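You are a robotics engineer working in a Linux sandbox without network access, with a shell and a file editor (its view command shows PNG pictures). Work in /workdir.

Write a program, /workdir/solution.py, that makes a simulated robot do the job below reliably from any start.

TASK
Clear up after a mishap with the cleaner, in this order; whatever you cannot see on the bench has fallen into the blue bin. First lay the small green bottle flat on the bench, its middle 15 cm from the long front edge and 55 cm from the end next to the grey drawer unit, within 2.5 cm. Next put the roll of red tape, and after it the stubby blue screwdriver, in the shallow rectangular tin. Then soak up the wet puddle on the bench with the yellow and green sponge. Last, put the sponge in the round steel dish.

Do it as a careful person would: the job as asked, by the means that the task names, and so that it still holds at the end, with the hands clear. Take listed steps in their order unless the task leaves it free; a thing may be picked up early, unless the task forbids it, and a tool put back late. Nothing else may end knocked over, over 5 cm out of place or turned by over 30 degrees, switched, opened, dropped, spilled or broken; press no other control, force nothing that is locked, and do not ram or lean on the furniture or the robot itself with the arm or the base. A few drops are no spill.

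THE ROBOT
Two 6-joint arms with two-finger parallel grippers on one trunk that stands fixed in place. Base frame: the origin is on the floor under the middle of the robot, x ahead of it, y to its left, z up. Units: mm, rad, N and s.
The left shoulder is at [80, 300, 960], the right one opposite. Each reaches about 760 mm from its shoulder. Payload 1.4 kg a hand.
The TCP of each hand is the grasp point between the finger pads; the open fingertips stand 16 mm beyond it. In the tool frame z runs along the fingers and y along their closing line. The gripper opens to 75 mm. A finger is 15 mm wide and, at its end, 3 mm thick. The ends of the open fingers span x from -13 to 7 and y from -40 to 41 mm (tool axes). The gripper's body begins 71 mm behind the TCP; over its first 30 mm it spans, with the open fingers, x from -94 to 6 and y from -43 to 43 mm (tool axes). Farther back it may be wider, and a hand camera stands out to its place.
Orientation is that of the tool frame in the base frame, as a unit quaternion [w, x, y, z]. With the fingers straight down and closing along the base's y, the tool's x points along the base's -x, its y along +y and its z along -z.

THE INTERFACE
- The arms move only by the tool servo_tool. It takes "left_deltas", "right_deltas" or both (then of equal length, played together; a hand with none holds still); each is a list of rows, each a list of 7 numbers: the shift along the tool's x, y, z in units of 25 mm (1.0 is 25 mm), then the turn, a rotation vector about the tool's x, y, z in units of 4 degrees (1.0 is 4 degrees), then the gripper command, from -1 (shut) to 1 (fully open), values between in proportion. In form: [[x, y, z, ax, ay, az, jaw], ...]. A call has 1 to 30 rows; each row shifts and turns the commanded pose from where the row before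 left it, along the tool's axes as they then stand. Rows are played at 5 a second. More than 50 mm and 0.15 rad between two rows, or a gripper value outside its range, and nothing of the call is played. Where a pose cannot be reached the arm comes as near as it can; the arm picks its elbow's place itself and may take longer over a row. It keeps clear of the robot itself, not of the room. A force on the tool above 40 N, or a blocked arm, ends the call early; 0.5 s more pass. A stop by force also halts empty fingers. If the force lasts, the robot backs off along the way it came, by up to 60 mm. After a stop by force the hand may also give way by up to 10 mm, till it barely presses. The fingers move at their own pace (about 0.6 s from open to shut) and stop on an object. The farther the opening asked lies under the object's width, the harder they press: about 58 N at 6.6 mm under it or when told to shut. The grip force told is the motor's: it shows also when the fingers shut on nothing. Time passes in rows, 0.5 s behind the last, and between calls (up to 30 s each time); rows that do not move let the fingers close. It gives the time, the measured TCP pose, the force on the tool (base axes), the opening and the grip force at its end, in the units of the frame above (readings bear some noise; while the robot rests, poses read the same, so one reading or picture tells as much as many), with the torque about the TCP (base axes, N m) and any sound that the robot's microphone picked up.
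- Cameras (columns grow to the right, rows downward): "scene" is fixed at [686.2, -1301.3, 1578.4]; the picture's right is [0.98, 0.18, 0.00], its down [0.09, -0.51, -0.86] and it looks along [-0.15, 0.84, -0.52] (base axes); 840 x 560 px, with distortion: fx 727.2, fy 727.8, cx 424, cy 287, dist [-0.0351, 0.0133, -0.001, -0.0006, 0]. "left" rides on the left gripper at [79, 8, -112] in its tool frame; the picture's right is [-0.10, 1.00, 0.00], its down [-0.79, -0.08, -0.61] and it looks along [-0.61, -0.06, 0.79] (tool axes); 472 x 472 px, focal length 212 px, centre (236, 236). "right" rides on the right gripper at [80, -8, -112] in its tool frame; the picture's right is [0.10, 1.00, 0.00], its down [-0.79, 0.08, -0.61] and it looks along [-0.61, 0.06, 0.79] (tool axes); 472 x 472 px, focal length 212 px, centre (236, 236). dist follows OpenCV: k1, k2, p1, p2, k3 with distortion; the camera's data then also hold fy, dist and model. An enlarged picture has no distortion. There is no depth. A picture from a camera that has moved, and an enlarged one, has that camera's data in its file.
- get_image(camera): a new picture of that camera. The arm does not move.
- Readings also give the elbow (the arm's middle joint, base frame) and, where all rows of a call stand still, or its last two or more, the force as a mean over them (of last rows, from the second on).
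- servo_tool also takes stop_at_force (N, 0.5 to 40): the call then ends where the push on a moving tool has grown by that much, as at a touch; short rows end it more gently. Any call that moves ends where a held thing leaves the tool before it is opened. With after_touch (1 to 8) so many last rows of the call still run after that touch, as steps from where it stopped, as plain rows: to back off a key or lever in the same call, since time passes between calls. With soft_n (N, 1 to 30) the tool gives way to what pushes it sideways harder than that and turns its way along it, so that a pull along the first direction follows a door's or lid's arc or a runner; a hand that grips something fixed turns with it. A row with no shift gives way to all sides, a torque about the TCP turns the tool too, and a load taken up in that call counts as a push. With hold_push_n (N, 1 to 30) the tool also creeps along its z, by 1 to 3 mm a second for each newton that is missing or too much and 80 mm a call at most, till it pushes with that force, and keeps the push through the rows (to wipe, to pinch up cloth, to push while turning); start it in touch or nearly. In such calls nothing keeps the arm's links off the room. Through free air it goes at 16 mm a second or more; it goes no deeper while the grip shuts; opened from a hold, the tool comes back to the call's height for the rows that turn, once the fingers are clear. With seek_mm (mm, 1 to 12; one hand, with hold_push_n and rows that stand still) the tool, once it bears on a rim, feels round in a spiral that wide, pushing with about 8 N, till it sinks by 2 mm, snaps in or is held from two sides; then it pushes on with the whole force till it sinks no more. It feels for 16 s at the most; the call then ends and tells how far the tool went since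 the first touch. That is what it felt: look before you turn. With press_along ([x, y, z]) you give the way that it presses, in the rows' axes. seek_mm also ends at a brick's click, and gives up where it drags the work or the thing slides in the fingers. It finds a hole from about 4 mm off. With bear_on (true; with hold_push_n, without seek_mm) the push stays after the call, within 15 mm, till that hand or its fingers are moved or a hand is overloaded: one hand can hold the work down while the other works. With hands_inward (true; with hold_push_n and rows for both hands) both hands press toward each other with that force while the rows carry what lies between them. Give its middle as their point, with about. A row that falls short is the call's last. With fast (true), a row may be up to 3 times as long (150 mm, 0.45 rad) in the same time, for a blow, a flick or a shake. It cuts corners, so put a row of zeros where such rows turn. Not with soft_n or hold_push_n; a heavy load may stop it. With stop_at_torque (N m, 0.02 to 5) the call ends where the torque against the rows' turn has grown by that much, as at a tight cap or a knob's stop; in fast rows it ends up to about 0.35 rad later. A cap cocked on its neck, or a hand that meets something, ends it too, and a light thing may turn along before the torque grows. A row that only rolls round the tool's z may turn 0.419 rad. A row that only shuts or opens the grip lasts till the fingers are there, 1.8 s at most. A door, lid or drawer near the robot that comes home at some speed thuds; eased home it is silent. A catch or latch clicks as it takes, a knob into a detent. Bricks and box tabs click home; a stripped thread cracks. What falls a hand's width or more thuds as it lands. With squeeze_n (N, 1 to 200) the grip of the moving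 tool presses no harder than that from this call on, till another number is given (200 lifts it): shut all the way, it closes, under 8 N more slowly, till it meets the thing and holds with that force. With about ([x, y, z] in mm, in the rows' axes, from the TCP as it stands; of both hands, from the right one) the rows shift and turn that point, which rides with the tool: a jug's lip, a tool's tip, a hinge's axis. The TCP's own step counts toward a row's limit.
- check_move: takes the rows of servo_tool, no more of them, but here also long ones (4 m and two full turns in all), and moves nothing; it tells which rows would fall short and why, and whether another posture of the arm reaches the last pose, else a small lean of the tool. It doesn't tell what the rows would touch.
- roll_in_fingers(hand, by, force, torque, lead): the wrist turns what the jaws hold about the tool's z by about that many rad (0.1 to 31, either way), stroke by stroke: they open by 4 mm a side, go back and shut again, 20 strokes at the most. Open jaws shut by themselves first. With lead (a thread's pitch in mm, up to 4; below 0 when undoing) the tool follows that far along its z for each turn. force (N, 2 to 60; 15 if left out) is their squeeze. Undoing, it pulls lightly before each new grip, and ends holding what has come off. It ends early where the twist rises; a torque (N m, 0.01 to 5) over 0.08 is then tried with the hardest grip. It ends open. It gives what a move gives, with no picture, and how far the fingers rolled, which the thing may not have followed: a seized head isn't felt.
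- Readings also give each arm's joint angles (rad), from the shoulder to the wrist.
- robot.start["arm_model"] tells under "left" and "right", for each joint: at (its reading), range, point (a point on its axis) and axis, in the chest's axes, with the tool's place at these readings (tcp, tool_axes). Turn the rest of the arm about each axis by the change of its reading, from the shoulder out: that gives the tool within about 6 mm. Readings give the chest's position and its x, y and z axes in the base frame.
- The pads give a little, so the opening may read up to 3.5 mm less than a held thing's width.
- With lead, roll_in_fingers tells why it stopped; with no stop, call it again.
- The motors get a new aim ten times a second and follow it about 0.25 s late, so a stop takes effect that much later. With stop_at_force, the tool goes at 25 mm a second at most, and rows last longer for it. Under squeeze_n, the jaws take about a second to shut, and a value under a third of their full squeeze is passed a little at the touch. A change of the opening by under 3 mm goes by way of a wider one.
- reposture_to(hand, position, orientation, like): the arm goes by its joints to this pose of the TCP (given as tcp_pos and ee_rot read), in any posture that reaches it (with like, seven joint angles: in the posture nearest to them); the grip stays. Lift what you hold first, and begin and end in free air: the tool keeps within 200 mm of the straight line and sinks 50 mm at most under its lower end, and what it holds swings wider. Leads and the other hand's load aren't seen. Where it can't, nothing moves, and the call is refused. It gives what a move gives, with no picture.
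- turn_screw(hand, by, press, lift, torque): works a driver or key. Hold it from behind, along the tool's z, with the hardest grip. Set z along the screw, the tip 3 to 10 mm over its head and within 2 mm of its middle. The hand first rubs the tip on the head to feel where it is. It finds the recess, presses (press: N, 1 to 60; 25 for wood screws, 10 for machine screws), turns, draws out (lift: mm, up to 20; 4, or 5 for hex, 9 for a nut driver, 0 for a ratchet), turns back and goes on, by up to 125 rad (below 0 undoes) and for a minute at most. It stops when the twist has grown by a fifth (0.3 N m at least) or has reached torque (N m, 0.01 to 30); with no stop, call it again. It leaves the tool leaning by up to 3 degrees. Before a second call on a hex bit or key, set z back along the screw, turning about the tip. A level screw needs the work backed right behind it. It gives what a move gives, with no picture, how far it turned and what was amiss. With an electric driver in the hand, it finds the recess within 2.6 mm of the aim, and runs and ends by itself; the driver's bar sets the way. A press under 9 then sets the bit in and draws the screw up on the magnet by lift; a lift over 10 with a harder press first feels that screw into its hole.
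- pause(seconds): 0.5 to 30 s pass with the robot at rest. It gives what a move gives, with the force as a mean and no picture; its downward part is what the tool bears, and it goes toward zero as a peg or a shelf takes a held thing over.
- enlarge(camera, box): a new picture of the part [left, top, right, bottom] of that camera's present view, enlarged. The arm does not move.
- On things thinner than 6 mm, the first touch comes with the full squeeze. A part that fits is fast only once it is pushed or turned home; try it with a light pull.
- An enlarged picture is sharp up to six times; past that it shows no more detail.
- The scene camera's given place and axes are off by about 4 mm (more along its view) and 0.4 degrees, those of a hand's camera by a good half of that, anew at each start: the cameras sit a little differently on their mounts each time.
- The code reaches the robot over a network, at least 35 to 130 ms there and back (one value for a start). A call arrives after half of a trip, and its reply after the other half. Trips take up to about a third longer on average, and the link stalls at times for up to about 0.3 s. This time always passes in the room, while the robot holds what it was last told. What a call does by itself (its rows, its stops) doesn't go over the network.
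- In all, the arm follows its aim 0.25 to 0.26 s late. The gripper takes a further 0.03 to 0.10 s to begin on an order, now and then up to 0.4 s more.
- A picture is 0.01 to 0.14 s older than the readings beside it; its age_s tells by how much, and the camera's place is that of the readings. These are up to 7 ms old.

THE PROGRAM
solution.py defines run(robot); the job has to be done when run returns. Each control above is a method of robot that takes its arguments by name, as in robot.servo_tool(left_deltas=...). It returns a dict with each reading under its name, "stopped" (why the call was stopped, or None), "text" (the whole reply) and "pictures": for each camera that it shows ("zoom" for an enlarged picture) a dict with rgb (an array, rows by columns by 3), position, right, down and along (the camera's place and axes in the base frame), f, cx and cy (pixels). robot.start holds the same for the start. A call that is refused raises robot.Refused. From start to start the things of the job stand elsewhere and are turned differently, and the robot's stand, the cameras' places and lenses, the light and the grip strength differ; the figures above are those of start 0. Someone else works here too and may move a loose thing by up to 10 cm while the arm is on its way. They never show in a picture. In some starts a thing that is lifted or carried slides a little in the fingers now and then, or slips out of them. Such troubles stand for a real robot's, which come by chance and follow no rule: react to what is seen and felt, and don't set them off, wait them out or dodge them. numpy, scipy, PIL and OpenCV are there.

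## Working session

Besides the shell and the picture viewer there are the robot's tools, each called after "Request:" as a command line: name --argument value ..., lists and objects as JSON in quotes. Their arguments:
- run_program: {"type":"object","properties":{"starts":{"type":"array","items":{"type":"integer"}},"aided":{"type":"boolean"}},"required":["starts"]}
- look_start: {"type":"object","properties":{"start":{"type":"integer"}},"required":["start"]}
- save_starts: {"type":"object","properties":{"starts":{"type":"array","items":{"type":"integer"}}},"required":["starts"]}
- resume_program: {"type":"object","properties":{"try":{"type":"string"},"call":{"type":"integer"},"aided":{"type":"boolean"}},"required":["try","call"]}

Start 0 reads:
clock: 0.0
left_tcp_pos: [396.6, 300.2, 885.7]
left_ee_rot: [0.0, 0.001, 1.0, -0.004]
left_ft_force: [-0.2, -0.1, -0.1]
left_wrist_torque: [-0.01, -0.01, -0.01]
left_opening: 74.9
left_finger_force: 0.1
left_joint angles: [-0.003, 0.466, 0.0, 1.627, 1.051, 1.562, -0.005]
left_elbow: [196.8, 300.5, 1195.8]
right_tcp_pos: [397.4, -300.6, 884.8]
right_ee_rot: [0.001, 0.0, 1.0, 0.004]
right_ft_force: [0.0, 0.0, -0.8]
right_wrist_torque: [-0.03, -0.02, -0.01]
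right_opening: 74.9
right_finger_force: 0.0
right_joint angles: [-0.005, 0.466, 0.0, 1.628, 1.045, 1.564, -0.005]
right_elbow: [199.5, -302.7, 1199.1]
chest position: [-0.1, 0.0, 960.0]
chest axes: [[1.0, 0.0, 0.0], [0.0, 1.0, 0.0], [0.0, 0.0, 1.0]]
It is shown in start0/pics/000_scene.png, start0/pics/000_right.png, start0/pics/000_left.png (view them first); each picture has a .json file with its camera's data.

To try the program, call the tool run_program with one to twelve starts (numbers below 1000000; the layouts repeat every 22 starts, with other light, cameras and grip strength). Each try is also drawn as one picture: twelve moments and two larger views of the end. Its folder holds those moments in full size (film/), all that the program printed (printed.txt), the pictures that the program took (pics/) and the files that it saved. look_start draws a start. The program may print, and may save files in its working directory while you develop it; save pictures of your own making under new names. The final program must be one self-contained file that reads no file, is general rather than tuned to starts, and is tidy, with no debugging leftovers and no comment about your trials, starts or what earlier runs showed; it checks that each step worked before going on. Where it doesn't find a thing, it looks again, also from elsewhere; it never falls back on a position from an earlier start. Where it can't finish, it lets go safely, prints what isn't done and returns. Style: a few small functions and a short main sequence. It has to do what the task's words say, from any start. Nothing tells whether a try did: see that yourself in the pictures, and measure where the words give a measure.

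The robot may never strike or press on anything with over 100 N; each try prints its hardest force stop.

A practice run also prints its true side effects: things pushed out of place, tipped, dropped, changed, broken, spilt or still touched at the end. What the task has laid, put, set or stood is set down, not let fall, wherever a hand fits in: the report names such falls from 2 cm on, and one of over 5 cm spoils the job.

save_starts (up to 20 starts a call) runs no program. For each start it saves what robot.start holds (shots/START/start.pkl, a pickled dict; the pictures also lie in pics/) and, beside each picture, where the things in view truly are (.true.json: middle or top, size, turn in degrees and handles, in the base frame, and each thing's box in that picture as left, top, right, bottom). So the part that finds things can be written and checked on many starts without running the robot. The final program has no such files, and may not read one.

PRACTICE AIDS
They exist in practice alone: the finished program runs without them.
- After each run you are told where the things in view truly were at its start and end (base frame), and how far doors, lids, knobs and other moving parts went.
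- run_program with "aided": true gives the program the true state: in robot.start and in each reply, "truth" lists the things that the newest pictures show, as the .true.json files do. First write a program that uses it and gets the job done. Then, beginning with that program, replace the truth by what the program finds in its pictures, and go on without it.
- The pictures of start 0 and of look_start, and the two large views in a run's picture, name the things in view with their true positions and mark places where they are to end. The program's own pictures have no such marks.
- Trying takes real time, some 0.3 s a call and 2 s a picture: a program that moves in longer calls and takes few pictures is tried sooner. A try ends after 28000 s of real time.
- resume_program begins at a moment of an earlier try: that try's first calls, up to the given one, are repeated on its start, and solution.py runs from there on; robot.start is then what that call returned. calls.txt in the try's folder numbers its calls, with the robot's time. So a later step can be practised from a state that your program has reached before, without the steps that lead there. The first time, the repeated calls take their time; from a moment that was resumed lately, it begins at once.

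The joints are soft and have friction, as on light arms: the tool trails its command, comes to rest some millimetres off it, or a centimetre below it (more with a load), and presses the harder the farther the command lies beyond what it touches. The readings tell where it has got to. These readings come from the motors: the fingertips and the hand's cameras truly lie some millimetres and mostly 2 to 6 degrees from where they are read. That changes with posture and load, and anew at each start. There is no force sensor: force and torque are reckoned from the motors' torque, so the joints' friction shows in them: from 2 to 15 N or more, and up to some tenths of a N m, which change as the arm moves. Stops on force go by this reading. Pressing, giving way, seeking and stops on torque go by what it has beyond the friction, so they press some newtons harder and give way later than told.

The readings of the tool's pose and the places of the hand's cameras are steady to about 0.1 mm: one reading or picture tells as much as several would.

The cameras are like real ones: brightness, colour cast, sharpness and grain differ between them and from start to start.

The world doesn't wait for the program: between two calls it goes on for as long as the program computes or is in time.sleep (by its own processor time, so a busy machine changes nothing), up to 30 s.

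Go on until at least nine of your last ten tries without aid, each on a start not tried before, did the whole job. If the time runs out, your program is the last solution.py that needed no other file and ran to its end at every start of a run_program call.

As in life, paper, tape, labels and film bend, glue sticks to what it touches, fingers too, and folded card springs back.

```bash
cd /workdir; ls -laR . | head -50; for f in start0/pics/*.json; do echo $f; cat $f; echo; done; nproc; free -g; python3 -c "import cv2, scipy, numpy; print(cv2.__version__, scipy.__version__, numpy.__version__)"
```

```text
.:
total 16
drwxr-xr-x  4 agent agent 4096 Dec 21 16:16 .
drwxr-xr-x 22 root  root  4096 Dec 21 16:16 ..
drwxr-xr-x  2 agent agent 4096 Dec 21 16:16 pics
drwxr-xr-x  3 agent agent 4096 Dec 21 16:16 start0

./pics:
total 8
drwxr-xr-x 2 agent agent 4096 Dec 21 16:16 .
drwxr-xr-x 4 agent agent 4096 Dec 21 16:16 ..

./start0:
total 12
drwxr-xr-x 3 agent agent 4096 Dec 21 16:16 .
drwxr-xr-x 4 agent agent 4096 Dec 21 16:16 ..
drwxr-xr-x 2 agent agent 4096 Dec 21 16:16 pics

./start0/pics:
total 1200
drwxr-xr-x 2 agent agent   4096 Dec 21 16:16 .
drwxr-xr-x 3 agent agent   4096 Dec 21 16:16 ..
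-rw-r--r-- 1 agent agent    197 Jan  1  1970 000_left.json
-rw-r--r-- 1 agent agent 284336 Jan  1  1970 000_left.png
-rw-r--r-- 1 agent agent    193 Jan  1  1970 000_right.json
-rw-r--r-- 1 agent agent 301928 Jan  1  1970 000_right.png
-rw-r--r-- 1 agent agent    276 Jan  1  1970 000_scene.json
-rw-r--r-- 1 agent agent 617026 Jan  1  1970 000_scene.png
start0/pics/000_left.json
{"position": [316.6, 309.4, 997.7], "right": [0.0979, 0.9952, -0.0081], "down": [0.7876, -0.0726, 0.6118], "along": [0.6083, -0.0663, -0.7909], "f": 212.2, "cx": 236.0, "cy": 236.0, "age_s": 0.048}
start0/pics/000_right.json
{"position": [317.1, -308.9, 997.1], "right": [-0.0988, 0.995, 0.0067], "down": [0.7863, 0.074, 0.6133], "along": [0.6098, 0.0658, -0.7898], "f": 212.2, "cx": 236.0, "cy": 236.0, "age_s": 0.04}
start0/pics/000_scene.json
{"position": [686.2, -1301.3, 1578.4], "right": [0.9839, 0.1789, 0.0], "down": [0.0925, -0.5084, -0.8561], "along": [-0.1532, 0.8423, -0.5167], "f": 727.2, "cx": 424.0, "cy": 287.0, "fy": 727.8, "dist": [-0.0351, 0.0133, -0.001, -0.0006, 0], "model": "radial", "age_s": 0.068}
2
               total        used        free      shared  buff/cache   available
Mem:               3           0           3           0           0           3
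Swap:              0           0           0
4.12.0 1.16.1 2.3.5
```

View /workdir/start0/pics/000_scene.png

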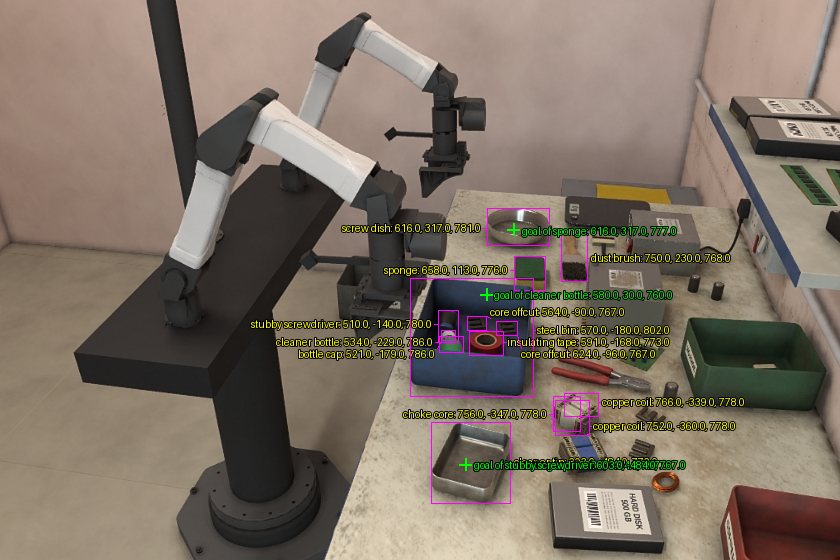

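View /workdir/start0/pics/000_right.png

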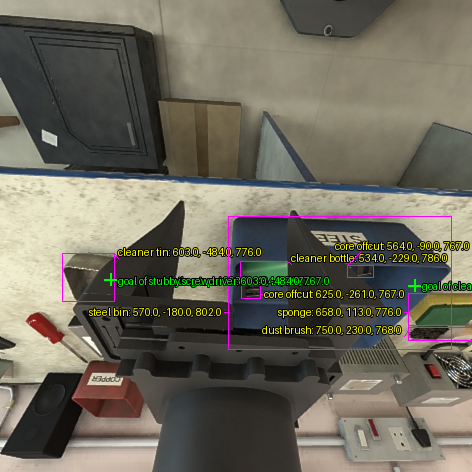

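View /workdir/start0/pics/000_left.png

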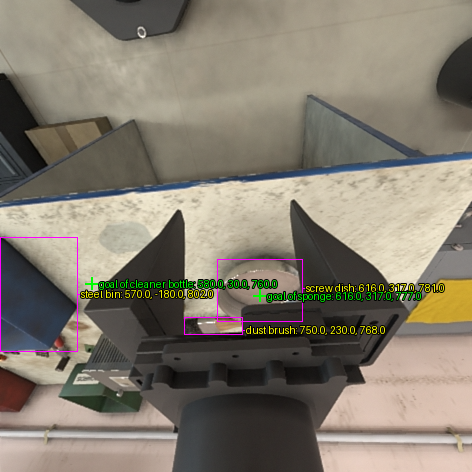

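Request:
save_starts --starts '[0,1,2,3,4,5,6,7,8,9,10,11,12,13,14,15,16,17,18,19]'

```text
shots/0: start.pkl, pics/000_scene.true.json, pics/000_right.true.json, pics/000_left.true.json
shots/1: start.pkl, pics/000_scene.true.json, pics/000_right.true.json, pics/000_left.true.json
shots/2: start.pkl, pics/000_scene.true.json, pics/000_right.true.json, pics/000_left.true.json
shots/3: start.pkl, pics/000_scene.true.json, pics/000_right.true.json, pics/000_left.true.json
shots/4: start.pkl, pics/000_scene.true.json, pics/000_right.true.json, pics/000_left.true.json
shots/5: start.pkl, pics/000_scene.true.json, pics/000_right.true.json, pics/000_left.true.json
shots/6: start.pkl, pics/000_scene.true.json, pics/000_right.true.json, pics/000_left.true.json
shots/7: start.pkl, pics/000_scene.true.json, pics/000_right.true.json, pics/000_left.true.json
shots/8: start.pkl, pics/000_scene.true.json, pics/000_right.true.json, pics/000_left.true.json
shots/9: start.pkl, pics/000_scene.true.json, pics/000_right.true.json, pics/000_left.true.json
shots/10: start.pkl, pics/000_scene.true.json, pics/000_right.true.json, pics/000_left.true.json
shots/11: start.pkl, pics/000_scene.true.json, pics/000_right.true.json, pics/000_left.true.json
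shots/12: start.pkl, pics/000_scene.true.json, pics/000_right.true.json, pics/000_left.true.json
shots/13: start.pkl, pics/000_scene.true.json, pics/000_right.true.json, pics/000_left.true.json
shots/14: start.pkl, pics/000_scene.true.json, pics/000_right.true.json, pics/000_left.true.json
shots/15: start.pkl, pics/000_scene.true.json, pics/000_right.true.json, pics/000_left.true.json
shots/16: start.pkl, pics/000_scene.true.json, pics/000_right.true.json, pics/000_left.true.json
shots/17: start.pkl, pics/000_scene.true.json, pics/000_right.true.json, pics/000_left.true.json
shots/18: start.pkl, pics/000_scene.true.json, pics/000_right.true.json, pics/000_left.true.json
shots/19: start.pkl, pics/000_scene.true.json, pics/000_right.true.json, pics/000_left.true.json
```

```bash
cd /workdir; ls shots/0 shots/0/pics; cat shots/0/pics/000_scene.true.json; echo; python3 -c "
import pickle
s=pickle.load(open('shots/0/start.pkl','rb'))
for k,v in s.items():
    if k=='pictures':
        for c,p in v.items(): print(c,{a:(b if a!='rgb' else b.shape) for a,b in p.items()})
    else: print(k,repr(v))
"
```

```text
shots/0:
pics
start.pkl

shots/0/pics:
000_left.json
000_left.png
000_left.true.json
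000_right.json
000_right.png
000_right.true.json
000_scene.json
000_scene.png
000_scene.true.json
{"time_s": 0.0, "things": [{"name": "cleaner bottle", "centre": [534.0, -229.0, 786.0], "size": [44.0, 44.0, 113.0], "yaw": -166.0, "tilt": 90, "foot_top_z": [757.0, 815.0], "box": [439, 336, 463, 352]}, {"name": "wide bench top", "top": [650.0, -120.0, 760.0], "size": [1240.0, 380.0], "yaw": -90.0}, {"name": "insulating tape", "centre": [591.0, -168.0, 773.0], "size": [62.0, 62.0, 19.0], "yaw": -90.0, "tilt": 0, "foot_top_z": [764.0, 783.0], "box": [469, 331, 503, 355]}, {"name": "cleaner tin", "centre": [603.0, -484.0, 776.0], "size": [125.0, 92.0, 32.0], "yaw": -100.0, "tilt": 0, "foot_top_z": [760.0, 792.0], "box": [431, 422, 510, 503]}, {"name": "stubby screwdriver", "centre": [510.0, -140.0, 780.0], "size": [95.0, 36.0, 33.0], "yaw": -90.0, "tilt": 0, "foot_top_z": [764.0, 797.0], "handles": [[510.0, -114.0, 780.0]], "box": [438, 310, 458, 342]}, {"name": "sponge", "centre": [658.0, 113.0, 776.0], "corners": [[691.0, 70.0, 763.0], [685.0, 160.0, 763.0], [625.0, 156.0, 763.0], [631.0, 66.0, 777.0]], "top_z": 792.0, "box": [514, 256, 545, 290]}, {"name": "screw dish", "centre": [616.0, 317.0, 781.0], "size": [150.0, 146.0, 42.0], "yaw": -5.0, "tilt": 0, "foot_top_z": [760.0, 802.0], "box": [487, 208, 549, 245]}, {"name": "bottle cap", "centre": [521.0, -179.0, 786.0], "size": [26.0, 26.0, 16.0], "yaw": -166.0, "tilt": 90, "foot_top_z": [769.0, 803.0], "box": [441, 330, 455, 340]}, {"name": "steel bin", "centre": [570.0, -180.0, 802.0], "size": [240.0, 200.0, 85.0], "yaw": -90.0, "tilt": 0, "foot_top_z": [760.0, 845.0], "box": [410, 278, 533, 396]}, {"name": "core offcut", "centre": [625.0, -261.0, 767.0], "size": [40.0, 32.0, 6.0], "yaw": 8.0, "tilt": 0, "foot_top_z": [764.0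, 770.0]}, {"name": "core offcut", "centre": [564.0, -90.0, 767.0], "size": [40.0, 32.0, 6.0], "yaw": 109.0, "tilt": 0, "foot_top_z": [764.0, 770.0], "box": [467, 316, 486, 330]}, {"name": "core offcut", "centre": [624.0, -96.0, 767.0], "size": [40.0, 32.0, 6.0], "yaw": -71.0, "tilt": 0, "foot_top_z": [764.0, 770.0], "box": [496, 321, 517, 335]}, {"name": "choke core", "centre": [756.0, -347.0, 778.0], "size": [39.0, 22.0, 51.0], "yaw": -125.0, "tilt": 90, "foot_top_z": [767.0, 789.0], "box": [553, 396, 580, 431]}, {"name": "copper coil", "centre": [752.0, -360.0, 778.0], "size": [24.0, 36.0, 51.0], "yaw": -125.0, "tilt": 90, "foot_top_z": [760.0, 796.0], "box": [555, 400, 589, 435]}, {"name": "dust brush", "centre": [750.0, 230.0, 768.0], "size": [220.0, 51.0, 17.0], "yaw": -86.0, "tilt": 0, "foot_top_z": [760.0, 777.0], "handles": [[745.0, 294.0, 768.0]], "box": [561, 232, 587, 281]}, {"name": "copper coil", "centre": [766.0, -339.0, 778.0], "size": [24.0, 36.0, 51.0], "yaw": -125.0, "tilt": 90, "foot_top_z": [760.0, 796.0], "box": [564, 393, 598, 416]}]}
stopped None
text 'clock: 0.0\nleft_tcp_pos: [396.6, 300.2, 885.7]\nleft_ee_rot: [0.0, 0.001, 1.0, -0.004]\nleft_ft_force: [-0.2, -0.1, -0.1]\nleft_wrist_torque: [-0.01, -0.01, -0.01]\nleft_opening: 74.9\nleft_finger_force: 0.1\nleft_joint angles: [-0.003, 0.466, 0.0, 1.627, 1.051, 1.562, -0.005]\nleft_elbow: [196.8, 300.5, 1195.8]\nright_tcp_pos: [397.4, -300.6, 884.8]\nright_ee_rot: [0.001, 0.0, 1.0, 0.004]\nright_ft_force: [0.0, 0.0, -0.8]\nright_wrist_torque: [-0.03, -0.02, -0.01]\nright_opening: 74.9\nright_finger_force: 0.0\nright_joint angles: [-0.005, 0.466, 0.0, 1.628, 1.045, 1.564, -0.005]\nright_elbow: [199.5, -302.7, 1199.1]\nchest position: [-0.1, 0.0, 960.0]\nchest axes: [[1.0, 0.0, 0.0], [0.0, 1.0, 0.0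], [0.0, 0.0, 1.0]]'
clock 0.0
left_tcp_pos [396.6, 300.2, 885.7]
left_ee_rot [0.0, 0.001, 1.0, -0.004]
left_ft_force [-0.2, -0.1, -0.1]
left_wrist_torque [-0.01, -0.01, -0.01]
left_opening 74.9
left_finger_force 0.1
left_joint angles [-0.003, 0.466, 0.0, 1.627, 1.051, 1.562, -0.005]
left_elbow [196.8, 300.5, 1195.8]
right_tcp_pos [397.4, -300.6, 884.8]
right_ee_rot [0.001, 0.0, 1.0, 0.004]
right_ft_force [0.0, 0.0, -0.8]
right_wrist_torque [-0.03, -0.02, -0.01]
right_opening 74.9
right_finger_force 0.0
right_joint angles [-0.005, 0.466, 0.0, 1.628, 1.045, 1.564, -0.005]
right_elbow [199.5, -302.7, 1199.1]
chest position [-0.1, 0.0, 960.0]
chest axes [[1.0, 0.0, 0.0], [0.0, 1.0, 0.0], [0.0, 0.0, 1.0]]
scene {'position': array([  686.2, -1301.3,  1578.4]), 'right': array([0.9839, 0.1789, 0.    ]), 'down': array([ 0.0925, -0.5084, -0.8561]), 'along': array([-0.1532,  0.8423, -0.5167]), 'f': 727.2, 'cx': 424.0, 'cy': 287.0, 'fy': 727.8, 'dist': array([-0.0351,  0.0133, -0.001 , -0.0006,  0.    ]), 'model': 'radial', 'age_s': 0.068, 'rgb': (560, 840, 3)}
right {'position': array([ 317.1, -308.9,  997.1]), 'right': array([-0.0988,  0.995 ,  0.0067]), 'down': array([0.7863, 0.074 , 0.6133]), 'along': array([ 0.6098,  0.0658, -0.7898]), 'f': 212.2, 'cx': 236.0, 'cy': 236.0, 'age_s': 0.04, 'rgb': (472, 472, 3)}
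left {'position': array([316.6, 309.4, 997.7]), 'right': array([ 0.0979,  0.9952, -0.0081]), 'down': array([ 0.7876, -0.0726,  0.6118]), 'along': array([ 0.6083, -0.0663, -0.7909]), 'f': 212.2, 'cx': 236.0, 'cy': 236.0, 'age_s': 0.048, 'rgb': (472, 472, 3)}
arm_model {'left': {'at': [-0.00419, 0.4653, 0.0, 1.6263, 1.05034, 1.56277, -0.00541], 'range': [[-2.58309, 3.01942], [-1.53589, 2.05949], [0.0, 0.0], [0.03491, 3.05433], [-1.53589, 1.53589], [0.03491, 3.10669], [-2.05949, 2.05949]], 'point': [[60.0, 300.0, -40.9], [80.0, 300.1, 0.0], [80.0, 300.1, 0.0], [198.5, 300.5, 235.9], [440.8, 301.5, 166.1], [480.3, 301.7, 92.0], [440.8, 301.3, 56.8]], 'axis': [[0.0, 0.0, -1.0], [-0.0041, 1.0, 0.0], [0.0, 0.0, 0.0], [-0.0041, 1.0, 0.0], [-0.0041, 1.0, 0.0], [1.0, 0.0041, -0.0004], [0.0004, 0.008, 1.0]], 'slides': [False, False, False, False, False, False, False], 'tcp': [396.7, 300.3, -74.2], 'tool_axes': [[-1.0, 0.0013, 0.0004], [0.0013, 1.0, -0.008], [-0.0004, -0.008, -1.0]]}, 'right': {'at': [-0.00454, 0.4667, 0.0, 1.62822, 1.04528, 1.56399, -0.00524], 'range': [[-2.58309, 3.01942], [-1.53589, 2.05949], [0.0, 0.0], [0.03491, 3.05433], [-1.53589, 1.53589], [0.03491, 3.10669], [-2.05949, 2.05949]], 'point': [[60.0, -300.0, -40.9], [80.0, -300.1, 0.0], [80.0, -300.1, 0.0], [198.8, -300.6, 235.8], [440.9, -301.7, 165.1], [480.5, -301.9, 91.2], [441.1, -301.5, 55.8]], 'axis': [[0.0, 0.0, 1.0], [0.0046, 1.0, 0.0], [0.0, 0.0, 0.0], [0.0046, 1.0, 0.0], [0.0046, 1.0, 0.0], [-1.0, 0.0046, -0.0015], [0.0015, 0.0068, -1.0]], 'slides': [False, False, False, False, False, False, False], 'tcp': [397.3, -300.6, -75.2], 'tool_axes': [[-1.0, -0.0007, -0.0015], [-0.0007, 1.0, 0.0068], [0.0015, 0.0068, -1.0]]}}
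```

Request:
save_starts --starts '[20,21]'

```text
shots/20: start.pkl, pics/000_scene.true.json, pics/000_right.true.json, pics/000_left.true.json
shots/21: start.pkl, pics/000_scene.true.json, pics/000_right.true.json, pics/000_left.true.json
```

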